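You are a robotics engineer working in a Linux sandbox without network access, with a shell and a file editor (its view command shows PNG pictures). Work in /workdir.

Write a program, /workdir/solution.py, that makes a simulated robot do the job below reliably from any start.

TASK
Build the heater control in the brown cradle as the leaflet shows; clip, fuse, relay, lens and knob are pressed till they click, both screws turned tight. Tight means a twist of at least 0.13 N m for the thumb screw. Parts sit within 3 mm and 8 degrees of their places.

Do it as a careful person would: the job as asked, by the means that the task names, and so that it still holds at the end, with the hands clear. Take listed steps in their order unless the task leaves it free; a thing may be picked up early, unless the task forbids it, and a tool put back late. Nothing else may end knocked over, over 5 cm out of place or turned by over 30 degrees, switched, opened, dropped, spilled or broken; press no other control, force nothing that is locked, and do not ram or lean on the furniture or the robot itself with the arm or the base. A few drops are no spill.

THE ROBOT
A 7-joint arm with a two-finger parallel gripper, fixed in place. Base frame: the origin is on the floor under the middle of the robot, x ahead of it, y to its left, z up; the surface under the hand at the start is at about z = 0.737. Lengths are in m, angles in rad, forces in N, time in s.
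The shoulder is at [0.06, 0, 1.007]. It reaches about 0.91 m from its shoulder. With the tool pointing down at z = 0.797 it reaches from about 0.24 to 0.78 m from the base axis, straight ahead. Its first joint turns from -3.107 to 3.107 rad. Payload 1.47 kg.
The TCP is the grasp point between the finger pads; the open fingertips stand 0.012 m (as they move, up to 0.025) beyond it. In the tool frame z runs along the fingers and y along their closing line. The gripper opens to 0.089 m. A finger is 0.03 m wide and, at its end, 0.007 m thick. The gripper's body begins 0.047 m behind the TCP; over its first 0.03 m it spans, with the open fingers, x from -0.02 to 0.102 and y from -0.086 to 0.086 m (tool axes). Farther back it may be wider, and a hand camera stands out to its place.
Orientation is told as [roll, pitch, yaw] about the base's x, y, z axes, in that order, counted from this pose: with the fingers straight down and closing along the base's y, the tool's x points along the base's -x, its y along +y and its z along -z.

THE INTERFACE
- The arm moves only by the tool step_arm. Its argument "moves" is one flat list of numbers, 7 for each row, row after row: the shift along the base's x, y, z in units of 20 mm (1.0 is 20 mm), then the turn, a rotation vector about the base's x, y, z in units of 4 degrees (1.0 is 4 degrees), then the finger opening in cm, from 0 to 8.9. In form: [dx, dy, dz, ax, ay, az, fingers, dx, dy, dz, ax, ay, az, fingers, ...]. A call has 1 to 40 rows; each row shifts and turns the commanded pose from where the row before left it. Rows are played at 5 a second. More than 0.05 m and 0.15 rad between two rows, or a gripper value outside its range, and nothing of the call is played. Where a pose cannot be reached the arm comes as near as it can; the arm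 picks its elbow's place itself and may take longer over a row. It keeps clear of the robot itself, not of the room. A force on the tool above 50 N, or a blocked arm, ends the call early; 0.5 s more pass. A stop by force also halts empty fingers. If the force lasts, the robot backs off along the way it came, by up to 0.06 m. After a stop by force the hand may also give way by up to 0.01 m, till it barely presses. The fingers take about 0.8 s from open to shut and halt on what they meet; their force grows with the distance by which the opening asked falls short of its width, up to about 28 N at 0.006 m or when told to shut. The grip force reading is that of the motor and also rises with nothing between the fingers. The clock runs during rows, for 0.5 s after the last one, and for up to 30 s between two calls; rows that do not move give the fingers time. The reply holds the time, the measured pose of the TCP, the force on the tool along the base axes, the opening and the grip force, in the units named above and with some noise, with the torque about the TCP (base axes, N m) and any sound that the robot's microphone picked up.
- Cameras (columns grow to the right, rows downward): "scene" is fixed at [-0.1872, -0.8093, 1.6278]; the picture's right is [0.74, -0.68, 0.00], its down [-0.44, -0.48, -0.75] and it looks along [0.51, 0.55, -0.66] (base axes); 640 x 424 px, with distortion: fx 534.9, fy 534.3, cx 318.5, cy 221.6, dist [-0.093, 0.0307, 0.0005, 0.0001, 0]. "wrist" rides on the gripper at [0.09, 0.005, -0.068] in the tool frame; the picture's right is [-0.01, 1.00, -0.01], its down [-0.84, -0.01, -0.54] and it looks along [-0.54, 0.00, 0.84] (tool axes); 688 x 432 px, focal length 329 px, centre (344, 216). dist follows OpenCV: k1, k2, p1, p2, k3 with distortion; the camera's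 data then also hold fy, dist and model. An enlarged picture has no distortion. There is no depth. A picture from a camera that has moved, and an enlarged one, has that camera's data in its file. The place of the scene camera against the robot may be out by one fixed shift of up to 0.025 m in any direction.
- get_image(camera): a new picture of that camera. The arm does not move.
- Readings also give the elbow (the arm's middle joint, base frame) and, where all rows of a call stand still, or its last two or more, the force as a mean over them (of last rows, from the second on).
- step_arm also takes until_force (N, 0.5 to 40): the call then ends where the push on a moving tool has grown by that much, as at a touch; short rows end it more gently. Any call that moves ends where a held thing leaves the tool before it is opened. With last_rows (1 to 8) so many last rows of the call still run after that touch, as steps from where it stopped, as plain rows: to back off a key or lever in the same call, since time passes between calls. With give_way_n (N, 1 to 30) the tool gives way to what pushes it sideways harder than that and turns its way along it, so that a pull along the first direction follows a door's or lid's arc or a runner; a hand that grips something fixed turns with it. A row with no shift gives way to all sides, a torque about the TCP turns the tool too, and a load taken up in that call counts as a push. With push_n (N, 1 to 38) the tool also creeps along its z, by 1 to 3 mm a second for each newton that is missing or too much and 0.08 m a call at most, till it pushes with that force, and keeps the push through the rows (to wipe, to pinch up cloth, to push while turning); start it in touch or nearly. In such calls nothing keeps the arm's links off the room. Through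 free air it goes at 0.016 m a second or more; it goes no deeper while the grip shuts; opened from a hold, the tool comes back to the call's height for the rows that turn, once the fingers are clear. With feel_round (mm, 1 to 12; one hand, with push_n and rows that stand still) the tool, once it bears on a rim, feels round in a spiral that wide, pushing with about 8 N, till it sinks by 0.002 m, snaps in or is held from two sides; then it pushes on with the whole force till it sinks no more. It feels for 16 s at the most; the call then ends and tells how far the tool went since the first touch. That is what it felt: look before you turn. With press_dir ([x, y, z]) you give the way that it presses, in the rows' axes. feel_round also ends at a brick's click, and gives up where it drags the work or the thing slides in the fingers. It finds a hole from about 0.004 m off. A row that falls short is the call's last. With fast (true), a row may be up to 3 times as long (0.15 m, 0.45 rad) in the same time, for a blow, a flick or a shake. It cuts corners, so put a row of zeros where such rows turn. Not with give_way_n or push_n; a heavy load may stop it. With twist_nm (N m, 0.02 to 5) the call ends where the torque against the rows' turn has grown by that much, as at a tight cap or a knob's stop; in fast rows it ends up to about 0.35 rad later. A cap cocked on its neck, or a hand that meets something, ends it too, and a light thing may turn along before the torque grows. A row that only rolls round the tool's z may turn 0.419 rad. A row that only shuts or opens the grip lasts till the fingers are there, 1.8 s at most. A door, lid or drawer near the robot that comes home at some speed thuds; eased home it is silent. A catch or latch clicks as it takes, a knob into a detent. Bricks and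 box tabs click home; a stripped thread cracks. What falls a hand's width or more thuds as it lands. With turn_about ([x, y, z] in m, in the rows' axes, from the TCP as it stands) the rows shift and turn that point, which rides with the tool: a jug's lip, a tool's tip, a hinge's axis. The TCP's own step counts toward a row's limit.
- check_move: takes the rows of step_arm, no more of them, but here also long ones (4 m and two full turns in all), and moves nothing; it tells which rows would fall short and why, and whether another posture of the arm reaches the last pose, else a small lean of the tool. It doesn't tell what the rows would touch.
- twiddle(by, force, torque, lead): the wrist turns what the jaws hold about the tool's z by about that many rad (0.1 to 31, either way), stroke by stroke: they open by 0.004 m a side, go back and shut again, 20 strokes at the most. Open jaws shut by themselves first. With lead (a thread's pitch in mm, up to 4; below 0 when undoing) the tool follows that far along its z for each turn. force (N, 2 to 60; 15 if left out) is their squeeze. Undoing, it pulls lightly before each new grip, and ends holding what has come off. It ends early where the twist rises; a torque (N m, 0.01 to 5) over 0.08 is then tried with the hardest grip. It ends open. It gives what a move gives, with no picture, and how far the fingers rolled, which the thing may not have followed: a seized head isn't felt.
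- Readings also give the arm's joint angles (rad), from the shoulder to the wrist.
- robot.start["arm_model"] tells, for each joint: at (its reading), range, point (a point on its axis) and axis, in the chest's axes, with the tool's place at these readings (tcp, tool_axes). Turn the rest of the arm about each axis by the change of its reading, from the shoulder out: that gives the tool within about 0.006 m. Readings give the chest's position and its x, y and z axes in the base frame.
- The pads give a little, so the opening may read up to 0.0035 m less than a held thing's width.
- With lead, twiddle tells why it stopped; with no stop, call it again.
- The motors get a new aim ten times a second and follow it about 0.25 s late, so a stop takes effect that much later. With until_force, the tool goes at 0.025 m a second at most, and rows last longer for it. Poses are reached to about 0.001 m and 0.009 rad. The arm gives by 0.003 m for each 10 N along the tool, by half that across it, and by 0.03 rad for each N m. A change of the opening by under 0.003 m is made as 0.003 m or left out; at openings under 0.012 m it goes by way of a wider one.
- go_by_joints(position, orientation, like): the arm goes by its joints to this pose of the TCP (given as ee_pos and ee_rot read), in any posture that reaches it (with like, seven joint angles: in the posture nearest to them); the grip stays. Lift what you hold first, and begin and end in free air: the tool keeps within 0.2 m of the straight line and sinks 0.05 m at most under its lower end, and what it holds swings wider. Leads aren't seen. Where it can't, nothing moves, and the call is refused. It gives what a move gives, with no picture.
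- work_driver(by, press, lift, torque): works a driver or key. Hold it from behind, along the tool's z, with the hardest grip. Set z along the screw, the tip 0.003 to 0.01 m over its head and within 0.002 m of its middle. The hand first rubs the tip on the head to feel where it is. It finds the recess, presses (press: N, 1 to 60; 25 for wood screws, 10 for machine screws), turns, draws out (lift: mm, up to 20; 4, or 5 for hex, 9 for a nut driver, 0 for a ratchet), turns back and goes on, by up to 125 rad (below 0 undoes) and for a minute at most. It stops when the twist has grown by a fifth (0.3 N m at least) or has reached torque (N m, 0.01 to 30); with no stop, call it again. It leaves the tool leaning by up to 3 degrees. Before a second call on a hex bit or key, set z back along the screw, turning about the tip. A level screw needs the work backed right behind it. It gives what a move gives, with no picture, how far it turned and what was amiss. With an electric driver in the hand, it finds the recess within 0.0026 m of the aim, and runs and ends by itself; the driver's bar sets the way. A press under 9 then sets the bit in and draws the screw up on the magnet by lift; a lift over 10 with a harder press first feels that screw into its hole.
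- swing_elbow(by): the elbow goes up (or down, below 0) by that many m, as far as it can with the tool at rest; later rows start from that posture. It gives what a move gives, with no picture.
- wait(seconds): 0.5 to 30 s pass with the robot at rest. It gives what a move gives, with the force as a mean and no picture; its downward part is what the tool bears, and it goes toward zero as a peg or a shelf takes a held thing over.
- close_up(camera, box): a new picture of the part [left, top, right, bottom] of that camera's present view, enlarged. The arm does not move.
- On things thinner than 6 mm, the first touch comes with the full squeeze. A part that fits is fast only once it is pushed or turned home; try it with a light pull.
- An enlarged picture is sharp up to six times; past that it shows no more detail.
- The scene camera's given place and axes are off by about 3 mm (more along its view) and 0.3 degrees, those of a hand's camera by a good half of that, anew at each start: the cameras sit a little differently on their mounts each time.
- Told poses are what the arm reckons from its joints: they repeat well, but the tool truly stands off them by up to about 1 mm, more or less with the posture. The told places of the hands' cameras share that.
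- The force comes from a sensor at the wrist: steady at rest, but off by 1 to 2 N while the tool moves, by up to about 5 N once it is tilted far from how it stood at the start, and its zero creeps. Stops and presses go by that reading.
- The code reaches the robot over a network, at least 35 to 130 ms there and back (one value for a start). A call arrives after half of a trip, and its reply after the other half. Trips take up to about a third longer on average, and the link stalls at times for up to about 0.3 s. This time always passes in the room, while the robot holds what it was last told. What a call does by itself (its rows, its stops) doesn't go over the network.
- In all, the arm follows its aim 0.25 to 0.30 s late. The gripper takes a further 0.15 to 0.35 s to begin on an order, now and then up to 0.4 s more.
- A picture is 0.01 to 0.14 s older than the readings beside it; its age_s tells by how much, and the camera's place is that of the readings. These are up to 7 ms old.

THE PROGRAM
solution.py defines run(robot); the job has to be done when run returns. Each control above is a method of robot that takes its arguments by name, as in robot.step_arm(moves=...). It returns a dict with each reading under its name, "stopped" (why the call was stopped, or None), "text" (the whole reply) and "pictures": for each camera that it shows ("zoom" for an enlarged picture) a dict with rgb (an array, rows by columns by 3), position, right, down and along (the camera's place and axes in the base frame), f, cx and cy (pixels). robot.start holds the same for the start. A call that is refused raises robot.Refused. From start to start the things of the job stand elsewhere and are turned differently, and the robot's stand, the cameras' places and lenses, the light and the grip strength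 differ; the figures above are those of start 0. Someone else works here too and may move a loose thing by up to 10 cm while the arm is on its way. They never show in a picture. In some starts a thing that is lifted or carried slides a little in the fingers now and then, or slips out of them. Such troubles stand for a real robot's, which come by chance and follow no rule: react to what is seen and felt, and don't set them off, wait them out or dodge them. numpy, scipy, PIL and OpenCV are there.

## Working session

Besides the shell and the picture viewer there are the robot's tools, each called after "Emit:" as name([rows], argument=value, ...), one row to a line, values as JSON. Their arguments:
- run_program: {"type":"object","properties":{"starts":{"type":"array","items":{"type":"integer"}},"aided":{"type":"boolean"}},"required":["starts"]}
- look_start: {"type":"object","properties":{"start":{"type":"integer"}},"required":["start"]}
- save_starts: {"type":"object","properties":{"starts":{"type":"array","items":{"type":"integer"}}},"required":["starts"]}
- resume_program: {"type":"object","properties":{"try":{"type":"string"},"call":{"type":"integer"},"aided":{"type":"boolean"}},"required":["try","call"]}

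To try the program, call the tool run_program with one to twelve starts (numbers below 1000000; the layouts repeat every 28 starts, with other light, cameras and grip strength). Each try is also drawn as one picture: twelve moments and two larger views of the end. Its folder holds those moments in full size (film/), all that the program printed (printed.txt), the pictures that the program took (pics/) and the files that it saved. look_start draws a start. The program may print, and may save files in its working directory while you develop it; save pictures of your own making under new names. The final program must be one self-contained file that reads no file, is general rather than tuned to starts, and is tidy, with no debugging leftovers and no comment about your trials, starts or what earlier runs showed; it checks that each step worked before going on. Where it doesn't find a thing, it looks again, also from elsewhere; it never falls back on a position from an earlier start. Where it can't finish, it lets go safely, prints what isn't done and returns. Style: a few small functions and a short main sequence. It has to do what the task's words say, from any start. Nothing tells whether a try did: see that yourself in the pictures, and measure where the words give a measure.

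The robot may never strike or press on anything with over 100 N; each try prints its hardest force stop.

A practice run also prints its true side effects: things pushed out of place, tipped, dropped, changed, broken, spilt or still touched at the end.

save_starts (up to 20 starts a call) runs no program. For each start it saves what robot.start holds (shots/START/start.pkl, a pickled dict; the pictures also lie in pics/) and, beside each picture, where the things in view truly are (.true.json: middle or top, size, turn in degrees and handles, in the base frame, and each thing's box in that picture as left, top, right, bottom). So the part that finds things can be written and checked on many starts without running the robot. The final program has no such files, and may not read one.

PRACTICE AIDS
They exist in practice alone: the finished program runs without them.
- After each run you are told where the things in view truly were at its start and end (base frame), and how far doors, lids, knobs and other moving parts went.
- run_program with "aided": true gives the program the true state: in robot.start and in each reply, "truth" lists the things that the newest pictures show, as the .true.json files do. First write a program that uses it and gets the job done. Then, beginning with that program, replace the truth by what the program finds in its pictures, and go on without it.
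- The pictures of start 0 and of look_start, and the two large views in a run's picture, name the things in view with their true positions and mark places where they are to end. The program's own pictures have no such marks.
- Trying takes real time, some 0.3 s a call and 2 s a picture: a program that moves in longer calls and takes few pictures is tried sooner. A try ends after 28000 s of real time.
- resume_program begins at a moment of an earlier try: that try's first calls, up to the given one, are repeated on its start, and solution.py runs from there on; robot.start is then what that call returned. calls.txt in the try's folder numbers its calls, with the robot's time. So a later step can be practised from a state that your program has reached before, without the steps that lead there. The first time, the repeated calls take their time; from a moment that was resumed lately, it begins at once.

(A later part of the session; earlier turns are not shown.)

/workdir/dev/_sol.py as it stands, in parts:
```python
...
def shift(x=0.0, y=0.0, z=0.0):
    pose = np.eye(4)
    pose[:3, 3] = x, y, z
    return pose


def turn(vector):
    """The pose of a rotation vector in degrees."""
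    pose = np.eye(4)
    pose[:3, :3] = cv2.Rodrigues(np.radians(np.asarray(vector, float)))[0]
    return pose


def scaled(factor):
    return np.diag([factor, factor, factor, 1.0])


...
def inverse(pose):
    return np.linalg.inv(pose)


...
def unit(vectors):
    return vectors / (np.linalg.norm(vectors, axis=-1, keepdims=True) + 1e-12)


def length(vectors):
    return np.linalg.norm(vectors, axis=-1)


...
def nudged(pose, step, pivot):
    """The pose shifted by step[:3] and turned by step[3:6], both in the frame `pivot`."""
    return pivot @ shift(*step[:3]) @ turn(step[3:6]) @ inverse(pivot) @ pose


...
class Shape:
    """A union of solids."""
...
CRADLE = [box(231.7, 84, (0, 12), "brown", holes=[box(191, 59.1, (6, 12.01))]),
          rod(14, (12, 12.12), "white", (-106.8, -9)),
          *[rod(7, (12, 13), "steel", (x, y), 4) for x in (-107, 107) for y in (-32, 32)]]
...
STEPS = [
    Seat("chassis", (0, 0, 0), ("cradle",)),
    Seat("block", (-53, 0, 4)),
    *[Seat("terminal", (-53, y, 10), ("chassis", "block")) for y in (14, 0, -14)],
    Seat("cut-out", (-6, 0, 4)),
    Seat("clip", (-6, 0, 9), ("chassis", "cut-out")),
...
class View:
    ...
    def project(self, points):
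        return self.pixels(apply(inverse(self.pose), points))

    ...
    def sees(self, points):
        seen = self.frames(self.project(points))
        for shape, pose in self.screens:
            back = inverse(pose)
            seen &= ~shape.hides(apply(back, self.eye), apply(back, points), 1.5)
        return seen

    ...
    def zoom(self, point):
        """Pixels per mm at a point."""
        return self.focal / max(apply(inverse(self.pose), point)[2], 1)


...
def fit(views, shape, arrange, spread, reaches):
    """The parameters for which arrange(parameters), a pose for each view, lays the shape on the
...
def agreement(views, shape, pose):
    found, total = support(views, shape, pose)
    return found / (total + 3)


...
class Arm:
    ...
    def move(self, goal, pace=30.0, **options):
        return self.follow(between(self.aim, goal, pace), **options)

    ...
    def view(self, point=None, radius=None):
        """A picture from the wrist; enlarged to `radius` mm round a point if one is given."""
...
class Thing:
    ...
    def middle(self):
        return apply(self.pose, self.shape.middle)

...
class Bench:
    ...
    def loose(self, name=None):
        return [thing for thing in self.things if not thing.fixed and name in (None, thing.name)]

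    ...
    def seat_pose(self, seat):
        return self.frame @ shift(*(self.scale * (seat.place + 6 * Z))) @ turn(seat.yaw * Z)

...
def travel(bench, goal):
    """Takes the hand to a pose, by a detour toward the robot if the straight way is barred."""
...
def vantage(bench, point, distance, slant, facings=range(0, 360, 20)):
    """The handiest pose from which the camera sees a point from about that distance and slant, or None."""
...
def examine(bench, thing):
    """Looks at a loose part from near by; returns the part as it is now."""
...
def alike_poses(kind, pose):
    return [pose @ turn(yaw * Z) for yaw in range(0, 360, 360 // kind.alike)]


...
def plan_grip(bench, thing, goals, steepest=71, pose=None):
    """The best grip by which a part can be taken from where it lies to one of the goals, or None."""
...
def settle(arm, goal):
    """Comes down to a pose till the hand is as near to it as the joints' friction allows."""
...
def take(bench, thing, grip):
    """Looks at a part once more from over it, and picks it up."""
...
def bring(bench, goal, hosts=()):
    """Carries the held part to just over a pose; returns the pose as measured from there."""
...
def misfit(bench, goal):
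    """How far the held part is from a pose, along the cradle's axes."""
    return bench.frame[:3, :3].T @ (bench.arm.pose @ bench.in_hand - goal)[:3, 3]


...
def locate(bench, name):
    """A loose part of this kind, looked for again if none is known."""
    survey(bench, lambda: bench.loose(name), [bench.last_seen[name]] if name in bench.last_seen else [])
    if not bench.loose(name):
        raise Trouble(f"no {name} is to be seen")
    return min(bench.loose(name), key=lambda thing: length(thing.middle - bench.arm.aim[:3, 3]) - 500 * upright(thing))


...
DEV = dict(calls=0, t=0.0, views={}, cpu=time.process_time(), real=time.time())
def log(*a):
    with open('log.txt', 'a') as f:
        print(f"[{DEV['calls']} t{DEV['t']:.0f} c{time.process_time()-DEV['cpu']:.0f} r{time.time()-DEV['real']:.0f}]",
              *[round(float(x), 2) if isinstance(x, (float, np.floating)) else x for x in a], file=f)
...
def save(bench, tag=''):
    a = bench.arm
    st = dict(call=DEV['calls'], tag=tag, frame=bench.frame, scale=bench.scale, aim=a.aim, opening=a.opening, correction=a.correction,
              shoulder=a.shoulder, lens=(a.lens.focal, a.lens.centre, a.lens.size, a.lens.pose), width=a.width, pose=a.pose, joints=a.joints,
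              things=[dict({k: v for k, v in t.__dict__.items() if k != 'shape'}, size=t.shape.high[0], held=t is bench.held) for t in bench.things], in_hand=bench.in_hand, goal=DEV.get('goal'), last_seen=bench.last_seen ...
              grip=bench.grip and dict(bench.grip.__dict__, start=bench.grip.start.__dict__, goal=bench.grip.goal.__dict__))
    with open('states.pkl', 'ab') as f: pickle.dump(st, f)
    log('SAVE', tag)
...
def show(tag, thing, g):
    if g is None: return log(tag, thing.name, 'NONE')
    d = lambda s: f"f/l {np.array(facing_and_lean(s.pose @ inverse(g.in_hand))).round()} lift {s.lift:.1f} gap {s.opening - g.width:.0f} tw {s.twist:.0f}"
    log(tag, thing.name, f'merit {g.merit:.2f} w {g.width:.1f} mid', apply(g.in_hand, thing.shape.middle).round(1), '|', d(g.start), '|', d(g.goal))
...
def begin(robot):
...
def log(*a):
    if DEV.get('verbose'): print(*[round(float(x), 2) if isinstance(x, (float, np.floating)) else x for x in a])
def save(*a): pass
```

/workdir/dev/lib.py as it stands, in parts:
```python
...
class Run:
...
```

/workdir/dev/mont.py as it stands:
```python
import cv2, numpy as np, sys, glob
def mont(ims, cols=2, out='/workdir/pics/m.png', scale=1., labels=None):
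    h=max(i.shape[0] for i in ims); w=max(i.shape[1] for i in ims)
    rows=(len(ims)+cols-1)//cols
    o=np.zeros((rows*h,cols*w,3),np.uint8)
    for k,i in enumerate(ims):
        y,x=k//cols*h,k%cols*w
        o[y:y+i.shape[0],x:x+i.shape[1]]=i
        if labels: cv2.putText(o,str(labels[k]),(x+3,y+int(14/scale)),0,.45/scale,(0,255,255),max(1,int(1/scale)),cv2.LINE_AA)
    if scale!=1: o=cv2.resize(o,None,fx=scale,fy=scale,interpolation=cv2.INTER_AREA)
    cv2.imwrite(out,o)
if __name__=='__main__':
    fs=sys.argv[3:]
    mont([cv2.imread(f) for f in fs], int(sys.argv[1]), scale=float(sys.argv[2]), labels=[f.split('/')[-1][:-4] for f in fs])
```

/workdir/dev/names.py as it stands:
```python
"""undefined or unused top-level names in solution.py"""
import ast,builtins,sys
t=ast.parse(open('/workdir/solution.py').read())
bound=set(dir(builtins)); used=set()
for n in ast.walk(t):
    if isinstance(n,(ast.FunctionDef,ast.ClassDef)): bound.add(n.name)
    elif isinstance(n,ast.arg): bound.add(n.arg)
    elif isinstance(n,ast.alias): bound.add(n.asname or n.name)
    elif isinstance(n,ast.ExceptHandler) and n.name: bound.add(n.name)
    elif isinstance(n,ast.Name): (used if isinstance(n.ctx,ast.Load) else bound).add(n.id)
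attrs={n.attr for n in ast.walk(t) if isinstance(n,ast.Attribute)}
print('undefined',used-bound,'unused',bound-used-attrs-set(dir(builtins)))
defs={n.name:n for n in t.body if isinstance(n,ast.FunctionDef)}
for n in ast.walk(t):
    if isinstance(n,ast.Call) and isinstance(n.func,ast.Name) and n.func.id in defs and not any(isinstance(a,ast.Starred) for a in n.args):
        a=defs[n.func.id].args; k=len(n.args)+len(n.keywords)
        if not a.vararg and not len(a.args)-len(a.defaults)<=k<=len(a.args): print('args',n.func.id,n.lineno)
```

View /workdir/pics/m.png

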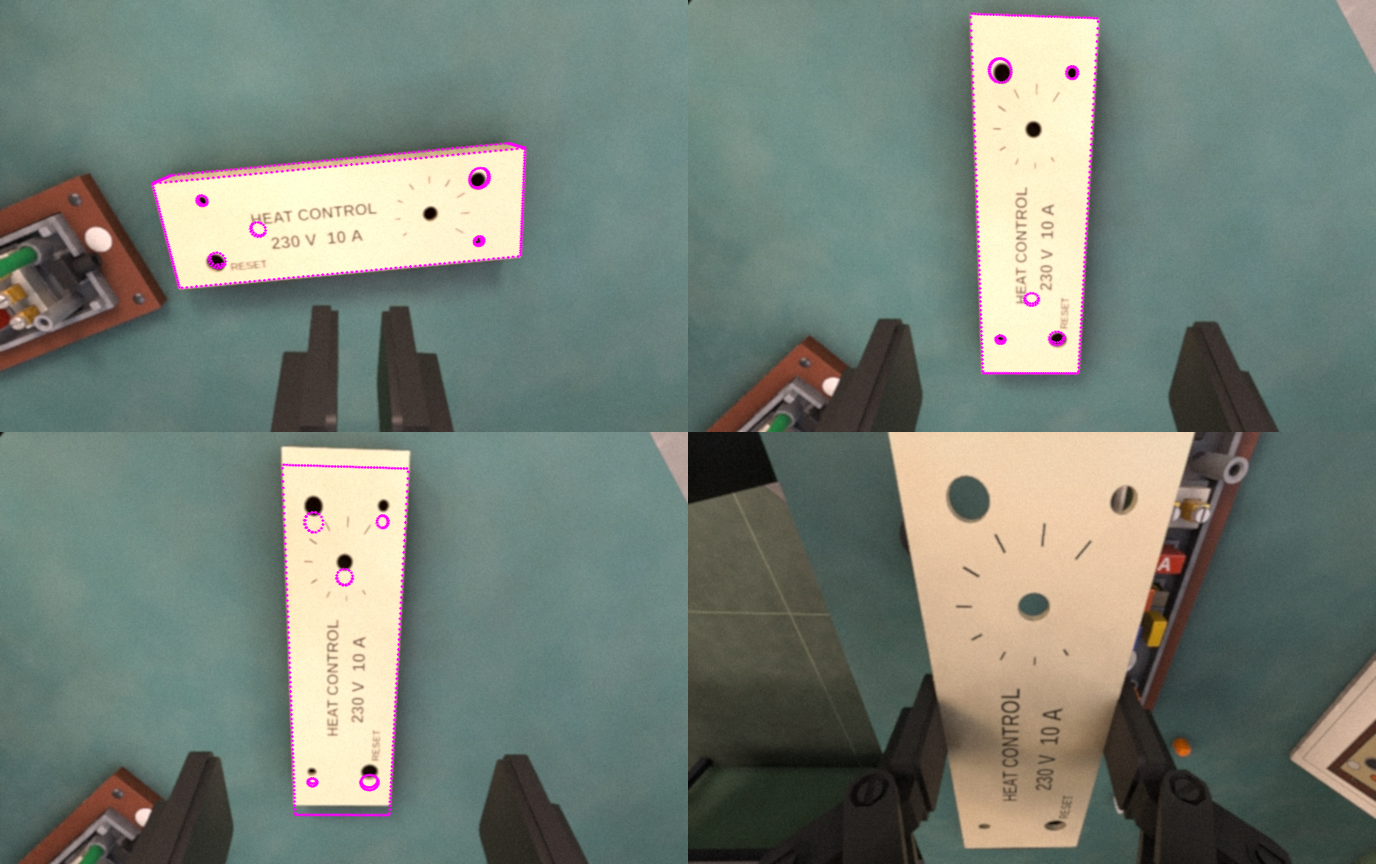

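```bash
cd /workdir/dev && grep -h 'identify.*chassis' ../runs/0{28,30,31,32}*/log.txt | cut -c1-150; cat ed.py; grep SAVE ../runs/032_start1/log.txt | tail -6; ./tx 032_start1 797 801 400; grep -h twiddle ../runs/032_start4/log.txt | cut -c1-260
```

```text
[28 t45 c3 r28] identify 28 12876 chassis [0. 0. 1.] 0 [0.9  0.87 0.98 1.  ] chassis [0. 0. 1.] -0 [0.65 0.35 0.94 0.99]
[73 t114 c27 r94] identify 73 12381 chassis [-0.  0.  1.] 0 [0.89 0.82 0.99 1.  ] chassis [0. 0. 1.] 0 [0.69 0.39 0.99 0.98]
[30 t53 c3 r32] identify 30 10928 chassis [-0.  0.  1.] -1 [0.85 0.82 0.97 0.97]
[81 t130 c31 r109] identify 81 12161 chassis [-0.  0.  1.] 0 [0.87 0.83 0.97 0.98] chassis [-0. -0.  1.] 0 [0.69 0.39 0.97 1.  ]
[35 t52 c2 r24] identify 35 12557 chassis [ 0. -0.  1.] 0 [0.9  0.89 0.98 1.  ] chassis [-0. -0.  1.] 0 [0.71 0.47 0.98 1.  ]
[83 t128 c30 r86] identify 83 12629 chassis [-0. -0.  1.] -0 [0.89 0.82 0.98 1.  ] chassis [0. 0. 1.] -0 [0.71 0.44 0.98 1.  ]
[61 t99 c26 r66] identify 61 9998 chassis [0. 0. 1.] 0 [0.88 0.9  0.94 1.  ] chassis [-0. -0.  1.] 0 [0.69 0.47 0.94 1.  ]
[106 t175 c34 r105] identify 106 10394 chassis [ 0. -0.  1.] 0 [0.75 0.62 0.92 0.97]
[66 t102 c23 r87] identify 66 12047 chassis [-0. -0.  1.] 1 [0.84 0.77 0.93 1.  ] chassis [0. 0. 1.] 2 [0.65 0.37 0.92 1.  ]
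[88 t135 c27 r107] identify 88 12736 chassis [-0. -0.  1.] 1 [0.84 0.78 0.94 0.99] chassis [ 0. -0.  1.] 1 [0.67 0.43 0.95 0.99]
[40 t64 c2 r39] identify 40 11678 chassis [-0. -0.  1.] 0 [0.76 0.6  0.95 0.99]
[130 t196 c44 r160] identify 130 10305 chassis [0. 0. 1.] 0 [0.87 0.86 0.97 1.  ]
[35 t58 c2 r34] identify 35 11619 chassis [ 0. -0.  1.] -2 [0.82 0.88 0.93 0.93]
[36 t56 c2 r34] identify 36 11476 chassis [-0. -0.  1.] -1 [0.79 0.6  0.96 0.99]
[81 t128 c24 r101] identify 81 11340 chassis [0. 0. 1.] -0 [0.89 0.82 0.99 1.  ] chassis [-0. -0.  1.] -0 [0.69 0.36 0.98 1.  ]
def sub(f, *pairs):
    p=f'/workdir/dev/src/{f}.py' if '/' not in f else f; s=open(p).read()
    for a,b in zip(pairs[::2],pairs[1::2]):
        assert s.count(a)==1, (f,s.count(a),a)
        s=s.replace(a,b)
    open(p,'w').write(s)
def redef(f, name, new):
    """replace a top-level def (or delete with new='')"""
    import re
    p=f'/workdir/dev/src/{f}.py'; s=open(p).read()
    m=re.search(r'^def '+name+r'\(.*?(?=\n\n\n|\Z)', s, re.S|re.M); assert m,name
    end=m.end(); tail=s[end:]
    if new: s=s[:m.start()]+new.strip('\n')+(tail or '\n')
    else: s=s[:m.start()]+tail[3:] if tail else s[:m.start()].rstrip('\n')+'\n'
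    open(p,'w').write(s)
[732 t1166 c69 r1010] SAVE during cover
[753 t1208 c70 r1046] SAVE in cover
[756 t1212 c70 r1050] SAVE before screw
[770 t1240 c74 r1070] SAVE during screw
[781 t1260 c76 r1084] SAVE during screw
[782 t1262 c76 r1085] SAVE during screw

=== 797  {'until_force': 6} 3   time: 1283.6 pos: [0.3989 0.3807 0.8382] rot: [0.0 0.002 0.222] F: [0.1 0.1 0.0] w: 0.0192 ff: 28.4 q: [1.143 0.314 -0.316 2.051 0.136 0.796 -2.616] 
=== 798  {'until_force': 10} 11   time: 1286.0 pos: [0.3985 0.3809 0.8324] rot: [0.004 0.004 0.222] F: [-0.7 0.4 -2.5] w: 0.0192 ff: 28.1 q: [1.134 0.323 -0.307 2.059 0.143 0.78 -2.621] stopped in row 9: the force on the tool changed by as much as was asked
=== 799  {} 3   time: 1287.3 pos: [0.3989 0.38 0.8353] rot: [0.003 -0.005 0.23] F: [-1.0 0.5 -1.7] w: 0.0192 ff: 27.9 q: [1.136 0.312 -0.307 2.065 0.133 0.775 -2.623] 
=== 800  {'until_force': 10} 8   time: 1289.5 pos: [0.3987 0.3819 0.8315] rot: [0.001 -0.003 0.229] F: [-1.6 1.2 0.0] w: 0.0192 ff: 27.5 q: [1.131 0.325 -0.3 2.061 0.133 0.771 -2.62] stopped in row 8: the force on the tool changed by as much as was asked
=== 801  {} 3   time: 1290.8 pos: [0.3987 0.3812 0.8328] rot: [0.001 -0.003 0.229] F: [-2.0 1.9 -1.3] w: 0.0192 ff: 28.3 q: [1.129 0.319 -0.298 2.061 0.133 0.775 -2.621] 

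[606 t974 c117 r781]  twiddle [381.3 531.6 822.1] [-0.8 -0.3  0.3] 25.5 : 12.008 strokes: 5
[607 t1015 c117 r838]  twiddle [379.9 531.1 821.1] [-0.8 -0.1  0.3] 25.5 : 12.008 strokes: 5
[608 t1064 c117 r907]  twiddle [380.1 530.9 822. ] [-1.2  0.   0.2] 25.5 : 12.008 strokes: 5
[609 t1109 c117 r965]  twiddle [380.3 531.1 822.7] [-0.9 -0.1  0.5] 25.5 : 7.191 strokes: 5 stopped: the twist at the wrist rose to the torque asked for
[646 t1216 c121 r1073]  twiddle [462.5 414.7 823. ] [-0.3 -0.5  0.2] 25.5 : 12.008 strokes: 5
[647 t1265 c121 r1130]  twiddle [462.5 414.7 822.5] [-0.7 -0.2  0.3] 25.5 : 12.008 strokes: 6
[648 t1315 c121 r1199]  twiddle [462.4 414.3 822. ] [-1.  -0.1  0. ] 25.5 : 12.008 strokes: 6
[649 t1351 c121 r1252]  twiddle [462.7 413.8 821.8] [-0.8 -0.4  0.5] 25.5 : 7.278 strokes: 5 stopped: the twist at the wrist rose to the torque asked for
```

```bash
cd /workdir/dev && cat > x.py <<'E'
RESUME=('032_start1',782)
def run(robot):
    try:
        bench=begin(robot); arm=bench.arm; bench.held=None
        seat=STEPS[16]; goal=bench.seat_pose(seat)
        for s in STEPS[16:18]:
            p=bench.seat_pose(s)[:3,3]+10*Z
            travel(bench, vantage(bench,p,140,0)); v=arm.view(p,10); log('above',v.number,unit(v.eye-p))
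        thing=examine(bench, locate(bench,'screw'))
        grip=plan_grip(bench, thing, alike_poses(thing.kind, goal), 12); show('grip',thing,grip)
        take(bench,thing,grip)
        seen=bring(bench,grip.goal.pose,seat.hosts); DEV['goal']=seen; save(bench,'over')
        tool=seen@inverse(bench.in_hand)
        for off in [(5,0),(0,0),(.7,0),(-.7,0),(0,.7),(0,-.7)]:
            t=shift(*off)@tool
            settle(arm,shift(z=14)@t)
            arm.move(t,1.0,until_force=3)
            log('peck',off,misfit(bench,seen),arm.force)
            arm.view(seen[:3,3]+12*Z,14)
        save(bench,'after')
    except Exception:
        log(traceback.format_exc())
E
./build.sh dev/x.py 2>&1 | tail -2; cat build.sh; python3 names.py | tail
```

```text
1960 solution.py
#!/bin/bash
# build.sh [extra files...] : development build;  build.sh final : the finished program
cd /workdir
if [ "$1" = final ]; then cat dev/src/*.py | grep -v '#DEV' > solution.py; else cat dev/src/*.py dev/hook.py "$@" > solution.py; fi
python3 -c "import ast;ast.parse(open('solution.py').read())" && wc -l solution.py
undefined set() unused {'_', 'sys', '__init__', 'run', 'os', 'pose_key'}
```

Emit:
resume_program(try="032_start1", call=782)

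```text
start 1: the program ran to its end; ended at 1323 s after 46 calls; force stops 0; side effects: hc screw0 is still touched; picture: runs/033_start1/film.png
truly, at the start (base frame, m): grey chassis middle [0.819, 0.216, 0.764], turned -165.0 degrees; ceramic terminal block middle [0.13, 0.414, 0.751], turned 168.0 degrees; brass terminal middle [0.69, -0.033, 0.755], turned 91.0 degrees; brass terminal middle [0.335, 0.136, 0.755], turned -34.0 degrees; brass terminal middle [0.371, 0.102, 0.755], turned -170.0 degrees; bimetal cut-out middle [0.459, 0.412, 0.754], turned 20.0 degrees; yellow capacitor middle [0.377, 0.65, 0.754], turned -158.0 degrees; cord grommet middle [0.163, 0.363, 0.754], turned 26.0 degrees; cord grommet middle [0.337, 0.167, 0.754], turned -44.0 degrees; neon lamp middle [0.482, 0.462, 0.758], turned -57.0 degrees; white cam spindle middle [0.202, 0.316, 0.772], turned -125.0 degrees; green reset plunger middle [0.563, 0.094, 0.775], turned -47.0 degrees; cream cover middle [0.285, 0.522, 0.759], turned 116.0 degrees; copper saddle clip middle [0.427, 0.504, 0.751], turned 149.0 degrees; red fuse carrier middle [0.113, 0.515, 0.75], turned -11.0 degrees; blue relay middle [0.261, 0.4, 0.754], turned 25.0 degrees
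truly, at the end (base frame, m): grey chassis middle [0.437, 0.311, 0.77], turned -47.0 degrees; ceramic terminal block middle [0.398, 0.353, 0.762], turned 133.0 degrees; cord grommet middle [0.37, 0.383, 0.765], turned 133.0 degrees; white cam spindle middle [0.471, 0.275, 0.783], turned -161.0 degrees; green reset plunger middle [0.372, 0.356, 0.777], turned 6.0 degrees; cream cover middle [0.438, 0.311, 0.779], turned -47.0 degrees; thumb screw middle [0.4, 0.381, 0.803], turned -48.0 degrees; thumb screw middle [0.662, 0.157, 0.754], turned 69.0 degrees; amber lens middle [0.616, 0.253, 0.752], turned 91.0 degrees; dial knob middle [0.318, 0.25, 0.754], turned -92.0 degrees; heater control leaflet middle [0.651, 0.541, 0.876], turned -47.0 degrees
```

```bash
cd /workdir/dev && ./lg 033_start1 0 'identify|settle'; python3 - <<'E'
from lib import *
r=Run('033_start1'); ns=sorted(r.views); print(ns)
ims=[cv2.resize(r.view(n).rgb[:,:,::-1],(459,288)) for n in ns[:2]+ns[-7:]]
cv2.imwrite('/workdir/pics/m.png',np.vstack([np.hstack(ims[i:i+3]) for i in (0,3,6)]))
E
```

```text
782 SAVE resumed
784 above 784 [. -. 1.]
786 above 786 [. -. 1.]
788 grip screw merit .95 w 19.4 mid [-. . 28.6] | f/l [-26. -.] lift .0 gap 8 tw -152 | f/l [13. .] lift .0 gap 8 tw -144
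790 take screw 790 .83 foot 8.63 [. -. 1.] [-.32 .51 .]
793 shut 19.2 19.36 [-.22 -.09 -.09] [.3 -.2 .4]
794 hold screw 794 .75 [.36 .12 .] [. -.04 -.] 19.2
797 hold screw 797 .49 [-. -.25 -.44] [-.01 .58 .] 19.2
798 host cover 798 .82 [1.14 1.37 .13] [.03 .08 -.03]
801 SAVE over
806 peck (5, 0) [3.81 3.6 13.54] [-.1 -.2 .7]
811 peck (0, 0) [-.14 -.51 9.14] [-.3 -.4 .2]
816 peck (0.7, 0) [.11 .35 12.44] [-.2 . .6]
819 peck (-.7, 0) [-.35 -.58 9.04] [-.3 .1 .4]
823 peck (0, .7) [-.88 .18 12.04] [-.2 -.5 -.1]
827 peck (0, -.7) [-.13 -.79 9.04] [-.4 -.2 .5]
828 SAVE after
[784, 786, 788, 790, 794, 797, 798, 807, 812, 817, 820, 824, 828]
```

View /workdir/pics/m.png

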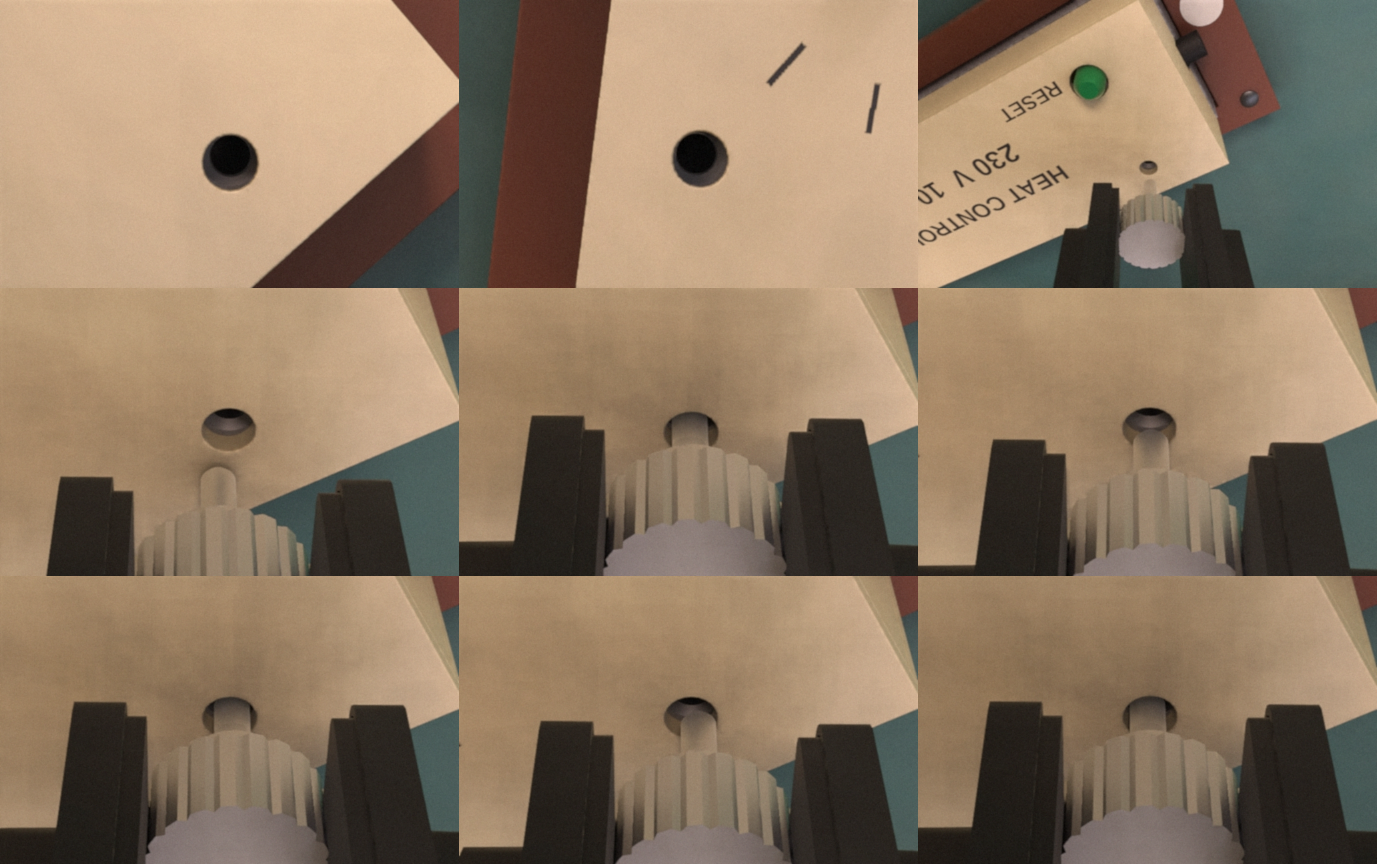

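```bash
cd /workdir/dev && cat > t4.py <<'E'
from lib import *
def recal(name):
    r=Run(name); b=r.bench(60)
    cal=[int(l.split()[0][1:]) for l in open(r.dir+'/log.txt') if ' cal ' in l][0]
    ns=[n for n in sorted(r.views) if n<=cal][-12:]
    views=[r.view(n) for n in ns]; shape=Shape(CRADLE)
    rough=b.frame@scaled(b.scale)
    cradle=lambda v: nudged(rough,v,shift(*rough[:3,3]))@scaled(1+v[6]/100)
    corr=lambda v: shift(*v[7:10])@turn(v[10:13])
    for sig in (0.001,0.03,0.3):
        arrange=lambda v:[shift(*v[13+3*i:16+3*i])@w.pose@inverse(w.pose@corr(v))@cradle(v) for i,w in enumerate(views)]
        v=fit(views,shape,arrange,(10,10,10,.1,.1,5,4,2,2,3,.2,.2,.2)+(sig,)*36,(3,2,1.5,1,.6,.4,.3))
        q=np.array([agreement([w],shape,p) for w,p in zip(views,arrange(v))])
        print(name,sig,'lvl %.2f scale %.4f'%(cradle(v)[2,3],length(cradle(v)[:3,0])),v[3:5],v[10:13],'tool',b.arm.lens.pose[:3,:3]@v[7:10],q.mean().round(3))
    if '5' in name: print(v[13:].reshape(-1,3).T)
for n in ('032_start5','032_start1','032_start4','032_start6','031_start0'): recal(n)
E
python3 t4.py; for r in 032_start5 032_start1 032_start4 032_start6 031_start0; do echo $r $(grep -h ' press' ../runs/$r/log.txt | sed -E 's/.*press (True|False) //; s/ +/ /g' | awk -F'[][]' '{split($2,a," "); split($4,f," "); printf "%s(%s) ", a[3], f[3]}'); done
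```

```text
032_start5 0.001 lvl 739.41 scale 1.0732 [-0.05 -0.08] [-0.27 -0.08  0.03] tool [ 3.7   0.52 -2.65] 0.736
032_start5 0.03 lvl 739.45 scale 1.0724 [-0.08 -0.08] [-0.27 -0.08  0.04] tool [ 3.65  0.52 -2.54] 0.753
032_start5 0.3 lvl 739.05 scale 1.0726 [-0.13 -0.1 ] [-0.07 -0.08  0.04] tool [ 3.14  0.55 -2.74] 0.796
[[ 0.17 -0.03  0.16 -0.04 -0.15  0.02 -0.27  0.03  0.36 -0.16 -0.04 -0.04]
 [ 0.19 -0.17 -0.01  0.21 -0.06 -0.1  -0.15  0.04 -0.15 -0.3   0.35  0.15]
 [ 0.21  0.22  0.62  0.06 -0.55  0.14 -0.49 -0.22  0.33 -0.32 -0.07  0.08]]
032_start1 0.001 lvl 744.44 scale 1.0758 [ 0.09 -0.16] [-0.02  0.12 -0.1 ] tool [ 3.05  0.2  -4.45] 0.764
032_start1 0.03 lvl 744.38 scale 1.0758 [ 0.09 -0.16] [-0.06  0.14 -0.09] tool [ 3.16  0.13 -4.36] 0.771
032_start1 0.3 lvl 744.10 scale 1.0753 [ 0.09 -0.13] [-0.07  0.16 -0.04] tool [ 3.07  0.01 -4.03] 0.784
032_start4 0.001 lvl 742.72 scale 0.9610 [-0.05 -0.06] [-0.22 -0.02 -0.09] tool [ 2.25 -1.3  -2.1 ] 0.78
032_start4 0.03 lvl 742.68 scale 0.9611 [-0.06 -0.05] [-0.22 -0.02 -0.09] tool [ 2.28 -1.3  -2.09] 0.785
032_start4 0.3 lvl 743.09 scale 0.9605 [-0.09 -0.13] [-0.04 -0.06 -0.07] tool [ 1.68 -1.19 -2.78] 0.791
032_start6 0.001 lvl 734.84 scale 0.9619 [ 0.02 -0.01] [-0.05 -0.03 -0.14] tool [-0.46 -0.95  0.76] 0.814
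032_start6 0.03 lvl 734.75 scale 0.9617 [ 0.02 -0.01] [-0.06 -0.03 -0.14] tool [-0.48 -0.93  0.92] 0.821
032_start6 0.3 lvl 735.01 scale 0.9613 [-0.07  0.03] [ 0.01  0.01 -0.11] tool [-0.66 -1.11  0.57] 0.826
031_start0 0.001 lvl 736.61 scale 1.0109 [0.04 0.03] [-0.1  -0.15  0.05] tool [ 2.13 -0.84 -4.37] 0.784
031_start0 0.03 lvl 736.57 scale 1.0107 [ 0.05 -0.  ] [-0.08 -0.12  0.05] tool [ 2.03 -0.96 -4.33] 0.79
031_start0 0.3 lvl 736.78 scale 1.0101 [0.01 0.02] [ 0.04 -0.07  0.05] tool [ 1.72 -1.11 -4.75] 0.803
032_start5 -1.66(0.2)
032_start1 -0.41(18.9) -0.03(28.) -0.17(6.1) -0.56(14.) -0.23(10.7)
032_start4 0.42(11.1) 0.3(0.6) 0.35(25.4) 0.4(14.) 0.24(19.7) 0.31(11.9) 0.45(21.7) 0.03(32.7)
032_start6 -0.48(2.4) -0.66(21.7) -0.29(30.5) -0.37(5.2) -0.51(13.1) -0.16(14.5)
031_start0 -0.38(25.6) -0.11(26.2) 0.09(16.3) -0.03(18.5) -0.28(21.) 0.4(20.3) -0.1(30.6)
```

```bash
cd /workdir/dev && ./lg 032_start6 540 'SAVE|identify|settle' | head -60; for r in 032_start4 031_start0 028_start2; do echo $r; grep -h -E 'aside screw|hold screw|shut 1[6-9]' ../runs/$r/log.txt | tail -22 | grep -A3 aside | sed -E 's/^\[([0-9]+) t[0-9]+ c[0-9]+ r[0-9]+\]/\1/; s/ +/ /g' | cut -c1-140; done
```

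```text
541 hold screw 541 .71 [. .08 -1.13] [-. .34 -.] 16.8
542 host rack 542 .78 [-.24 -.17 -.02] [-.02 .03 .01]
547 down 0 [-.41 .1 -.83] [-.1 .2 .2]
551 grip screw merit .98 w 17.3 mid [. . 28.3] | f/l [50. -.] lift .0 gap 8 tw 136 | f/l [89. -.] lift .0 gap 8 tw 133
553 take screw 553 .77 foot 7.65 [. . 1.] [-.44 -.22 -.]
556 shut 17.1 17.31 [-.09 -.17 .67] [-.3 .1 .1]
557 hold screw 557 .77 [.12 .38 .] [. -.01 -.] 17.1
559 TROUBLE the arm stopped on its way (stopped in row 9: the held thing left the tool; the commanded pose is now the measured one)
561 there screw 561 .08 .96
561 TROUBLE the screw is not where it was
563 aside screw merit .26 w 17.3 mid [-6.4 . 26.1] | f/l [67. -20.] lift 5.7 gap 8 tw 116 | f/l [-251. 70.] lift 1.9 gap 5 tw 141
565 take screw 565 .8 foot .0 [1. -. .] [.11 .21 .]
568 shut 17.1 17.31 [.09 .82 .76] [.2 .3 -.1]
569 hold screw 569 .75 [.14 .17 -.] [.01 .01 .02] 17.1
571 TROUBLE the arm stopped on its way (stopped in row 5: the held thing left the tool; the commanded pose is now the measured one)
573 aside screw merit .89 w 17.3 mid [7.5 -. 18.1] | f/l [66. -.] lift .0 gap 8 tw 136 | f/l [-240. -.] lift .0 gap 8 tw 82
575 take screw 575 .8 foot .0 [1. . .] [.31 . .]
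578 shut 16.8 17.31 [1.12 .1 .44] [-.1 . .]
579 hold screw 579 .78 [-.1 -.03 -.] [-. .04 -.05] 16.8
582 put [-.06 -.21 -.19] [-.5 .1 .3]
586 aside screw merit .17 w 17.3 mid [-6.4 -. 26.1] | f/l [-60. -20.] lift 5.7 gap 8 tw -60 | f/l [-91. 70.] lift 1.9 gap 5 tw -132
588 take screw 588 .81 foot .0 [1. -. .] [.19 -.04 .]
591 shut 16.8 17.31 [-.12 .44 -.23] [-.3 -.1 -.4]
592 hold screw 592 .69 [-.64 .14 -.] [.01 .04 .02] 16.8
595 hold screw 595 .71 [-. -.15 -.6] [-.01 1.2 .] 16.8
596 host rack 596 .75 [.22 -.05 -.02] [. .01 .08]
599 down 0 [-.2 -.07 -1.84] [.7 1.8 -.2]
603 grip screw merit .99 w 17.3 mid [-. . 28.3] | f/l [-54. .] lift .0 gap 8 tw -124 | f/l [-11. .] lift .0 gap 8 tw -127
605 take screw 605 .85 foot 7.66 [-. -. 1.] [-.4 .45 -.]
608 shut 17.1 17.31 [-.01 -.23 .35] [-.1 .1 .1]
609 hold screw 609 .76 [.25 . .] [. -.03 .] 17.1
613 hold screw 613 .66 [-. -.26 .13] [-.01 .28 .01] 16.8
614 host cover 614 .77 [.21 .11 .02] [-.05 .03 -.09]
619 down 0 [.2 .05 6.39] [-1. -.3 .7]
621 down 1 [-.22 . 6.49] [-1.1 -.4 .1]
623 down 2 [-.08 .02 6.19] [-1.1 .3 .3]
624 twiddle [493. 388.8 815.1] [-.3 -.1 -.1] 25.5 : 12.008 strokes: 5
625 twiddle [492.4 388.2 813.6] [-.1 . -.1] 25.5 : 12.008 strokes: 5
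626 twiddle [492.3 388.3 813.] [-.6 -.1 -.2] 25.5 : 12.008 strokes: 5
627 twiddle [492.9 388.9 812.2] [-.1 .1 .] 25.5 : 8.081 strokes: 5 stopped: the twist at the wrist rose to the torque asked for
704 TROUBLE no screw is to be seen
704 Traceback (most recent call last):
032_start4
575 aside screw merit 0.21 w 17.3 mid [-6.4 -0. 26.1] | f/l [-124. -20.] lift 5.7 gap 8 tw -13 | f/l [-61. 70.] lift 1.9 gap 5 tw -136
580 shut 17.2 17.3 [ 0.45 -0.4 0.31] [-0.4 0. -0.5]
581 hold screw 581 0.7 [0.29 0.5 0. ] [ 0.01 -0.01 0.02] 17.2
584 hold screw 584 0.75 [-0. -0.3 0.67] [-0. 0.44 -0.01] 17.2
--
613 aside screw merit 0.16 w 17.3 mid [-7.7 0. 26.6] | f/l [ 57. -20.] lift 5.7 gap 8 tw 141 | f/l [-241. 70.] lift 0.3 gap 8 tw 139
618 shut 17.2 17.3 [ 0. 0.58 -0.59] [-1. -0.2 0.9]
619 hold screw 619 0.67 [-0.42 -0.2 -0. ] [-0. 0.03 -0.01] 17.2
623 hold screw 623 0.73 [-0. 0.15 -0.08] [0. 0.33 0.01] 17.2
031_start0
578 aside screw merit 0.91 w 18.2 mid [ 7.8 0. 18.1] | f/l [-263. 0.] lift 0.0 gap 8 tw 53 | f/l [-270. -0.] lift 0.0 gap 8 tw 63
583 shut 17.9 18.2 [-0.19 0.23 0.33] [ 0.5 -0.4 0.3]
584 hold screw 584 0.79 [ 0.09 0.09 -0. ] [-0. 0.03 -0.59] 17.9
591 aside screw merit 0.31 w 18.2 mid [-7.9 0. 26.2] | f/l [-90. -20.] lift 5.3 gap 8 tw -83 | f/l [-134. 70.] lift 0.0 gap 8 tw -142
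596 shut 17.6 18.2 [ 0.23 -0.87 0.83] [ 0.2 -0.6 0.4]
597 hold screw 597 0.7 [ 0.51 -0.15 0. ] [0.1 0. 0.26] 17.6
601 hold screw 601 0.71 [-0. -0.03 -0.34] [-0. 0.84 0. ] 17.6
--
629 aside screw merit 0.42 w 18.2 mid [-8. 0. 26.2] | f/l [ 88. -20.] lift 5.3 gap 8 tw 42 | f/l [26. 70.] lift 0.0 gap 8 tw 142
634 shut 17.9 18.2 [ 0.43 0.61 -0.2 ] [ 0.2 -0.4 0.4]
635 hold screw 635 0.77 [-0.38 -0.08 -0. ] [-0.2 0.02 -0.55] 17.9
639 hold screw 639 0.65 [0. 0.28 0.4 ] [0. 0.11 0.01] 17.9
028_start2
607 aside screw merit 0.78 w 18.4 mid [ 7.9 0. 18.1] | f/l [-181. 0.] lift 0.0 gap 8 tw 0 | f/l [-210. -0.] lift 0.0 gap 8 tw 57
612 shut 18.0 18.44 [0.52 0.56 0.52] [0.4 0.18 0.22] [ 0.1 1.1 -0.7]
613 hold screw 613 0.79 [-0.46 0.04 -0. ] [-0. 0.01 -0.02] 18.0
625 shut 18.3 18.44 [0.23 0.48 0.09] [ 0.12 -0.33 0.02] [ 0. 0.8 -1. ]
```

```bash
cd /workdir/dev && ./lg 032_start6 570 'settle|SAVE|hold|take|shut|down|twid|host' | head -40; python3 - <<'E'
from lib import *
r=Run('032_start6'); b=r.bench(640); print([(t.name,t.middle.round()) for t in b.loose()], b.last_seen.get('screw'))
p=np.array([620,222,744.]); ims=[]
for n in sorted(r.views):
    if n>570:
        v=r.view(n)
        if v.sees(p[None])[0] and v.zoom(p)>2.5:
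            c=v.project(p); k=5/v.zoom(p)
            im=cv2.warpAffine(v.rgb[:,:,::-1],np.array([[k,0,150-k*c[0]],[0,k,150-k*c[1]]]),(300,300)); cv2.putText(im,str(n),(5,20),0,.6,(0,255,255),2); ims.append(im)
ims=(ims+[0*ims[0]]*8)[:8]
cv2.imwrite('/workdir/pics/m.png',np.vstack([np.hstack(ims[:4]),np.hstack(ims[4:])]))
E
```

```text
571 TROUBLE the arm stopped on its way (stopped in row 5: the held thing left the tool; the commanded pose is now the measured one)
573 identify 573 289 screw [1. . .] 9 [.68 .81 .92 .95]
573 aside screw merit .89 w 17.3 mid [7.5 -. 18.1] | f/l [66. -.] lift .0 gap 8 tw 136 | f/l [-240. -.] lift .0 gap 8 tw 82
582 put [-.06 -.21 -.19] [-.5 .1 .3]
586 identify 586 309 screw [1. -. .] 9 [.74 .87 .92 .93]
586 aside screw merit .17 w 17.3 mid [-6.4 -. 26.1] | f/l [-60. -20.] lift 5.7 gap 8 tw -60 | f/l [-91. 70.] lift 1.9 gap 5 tw -132
603 identify 603 334 screw [. . 1.] 8 [.93 .89 .94 1.]
603 grip screw merit .99 w 17.3 mid [-. . 28.3] | f/l [-54. .] lift .0 gap 8 tw -124 | f/l [-11. .] lift .0 gap 8 tw -127
642 identify 642 210 terminal [-. . 1.] 0 [.25 .38 .61 .54]
642 identify 642 114
643 identify 643 198 terminal [. . 1.] 0 [.26 .42 .61 .54]
643 identify 643 111
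644 identify 644 18
645 identify 645 196 terminal [. . 1.] 0 [.25 .4 .61 .52]
645 identify 645 111
656 identify 656 288
656 identify 656 142
659 identify 659 46
672 identify 672 171 terminal [-. . 1.] 0 [.28 .39 .81 .48]
672 identify 672 144
673 identify 673 169 terminal [-. . 1.] 0 [.29 .45 .82 .48]
673 identify 673 144
680 identify 680 271 terminal [-. -. 1.] 0 [.22 .36 .58 .51]
680 identify 680 156 terminal [. -. -1.] 20 [.46 .45 .72 .84]
680 identify 680 121 lamp [1. -. -.] 15 [.39 .43 .71 .57]
682 identify 682 272
682 identify 682 159 terminal [. -. -1.] 20 [.46 .45 .74 .84]
682 identify 682 65 terminal [1. -. .] 15 [.03 .42 .46 .05]
695 identify 695 130
695 identify 695 46
695 identify 695 22
696 identify 696 131
696 identify 696 48
696 identify 696 22
697 identify 697 128
697 identify 697 47
697 identify 697 21
700 identify 700 59
703 identify 703 176 terminal [1. -. .] 4 [.25 .49 .71 .45]
703 identify 703 156 terminal [1. -. .] 4 [.41 .41 .75 .79]
[('knob', array([603., 391., 744.])), ('lens', array([620., 226., 741.]))] [692.47  28.4  734.84]
```

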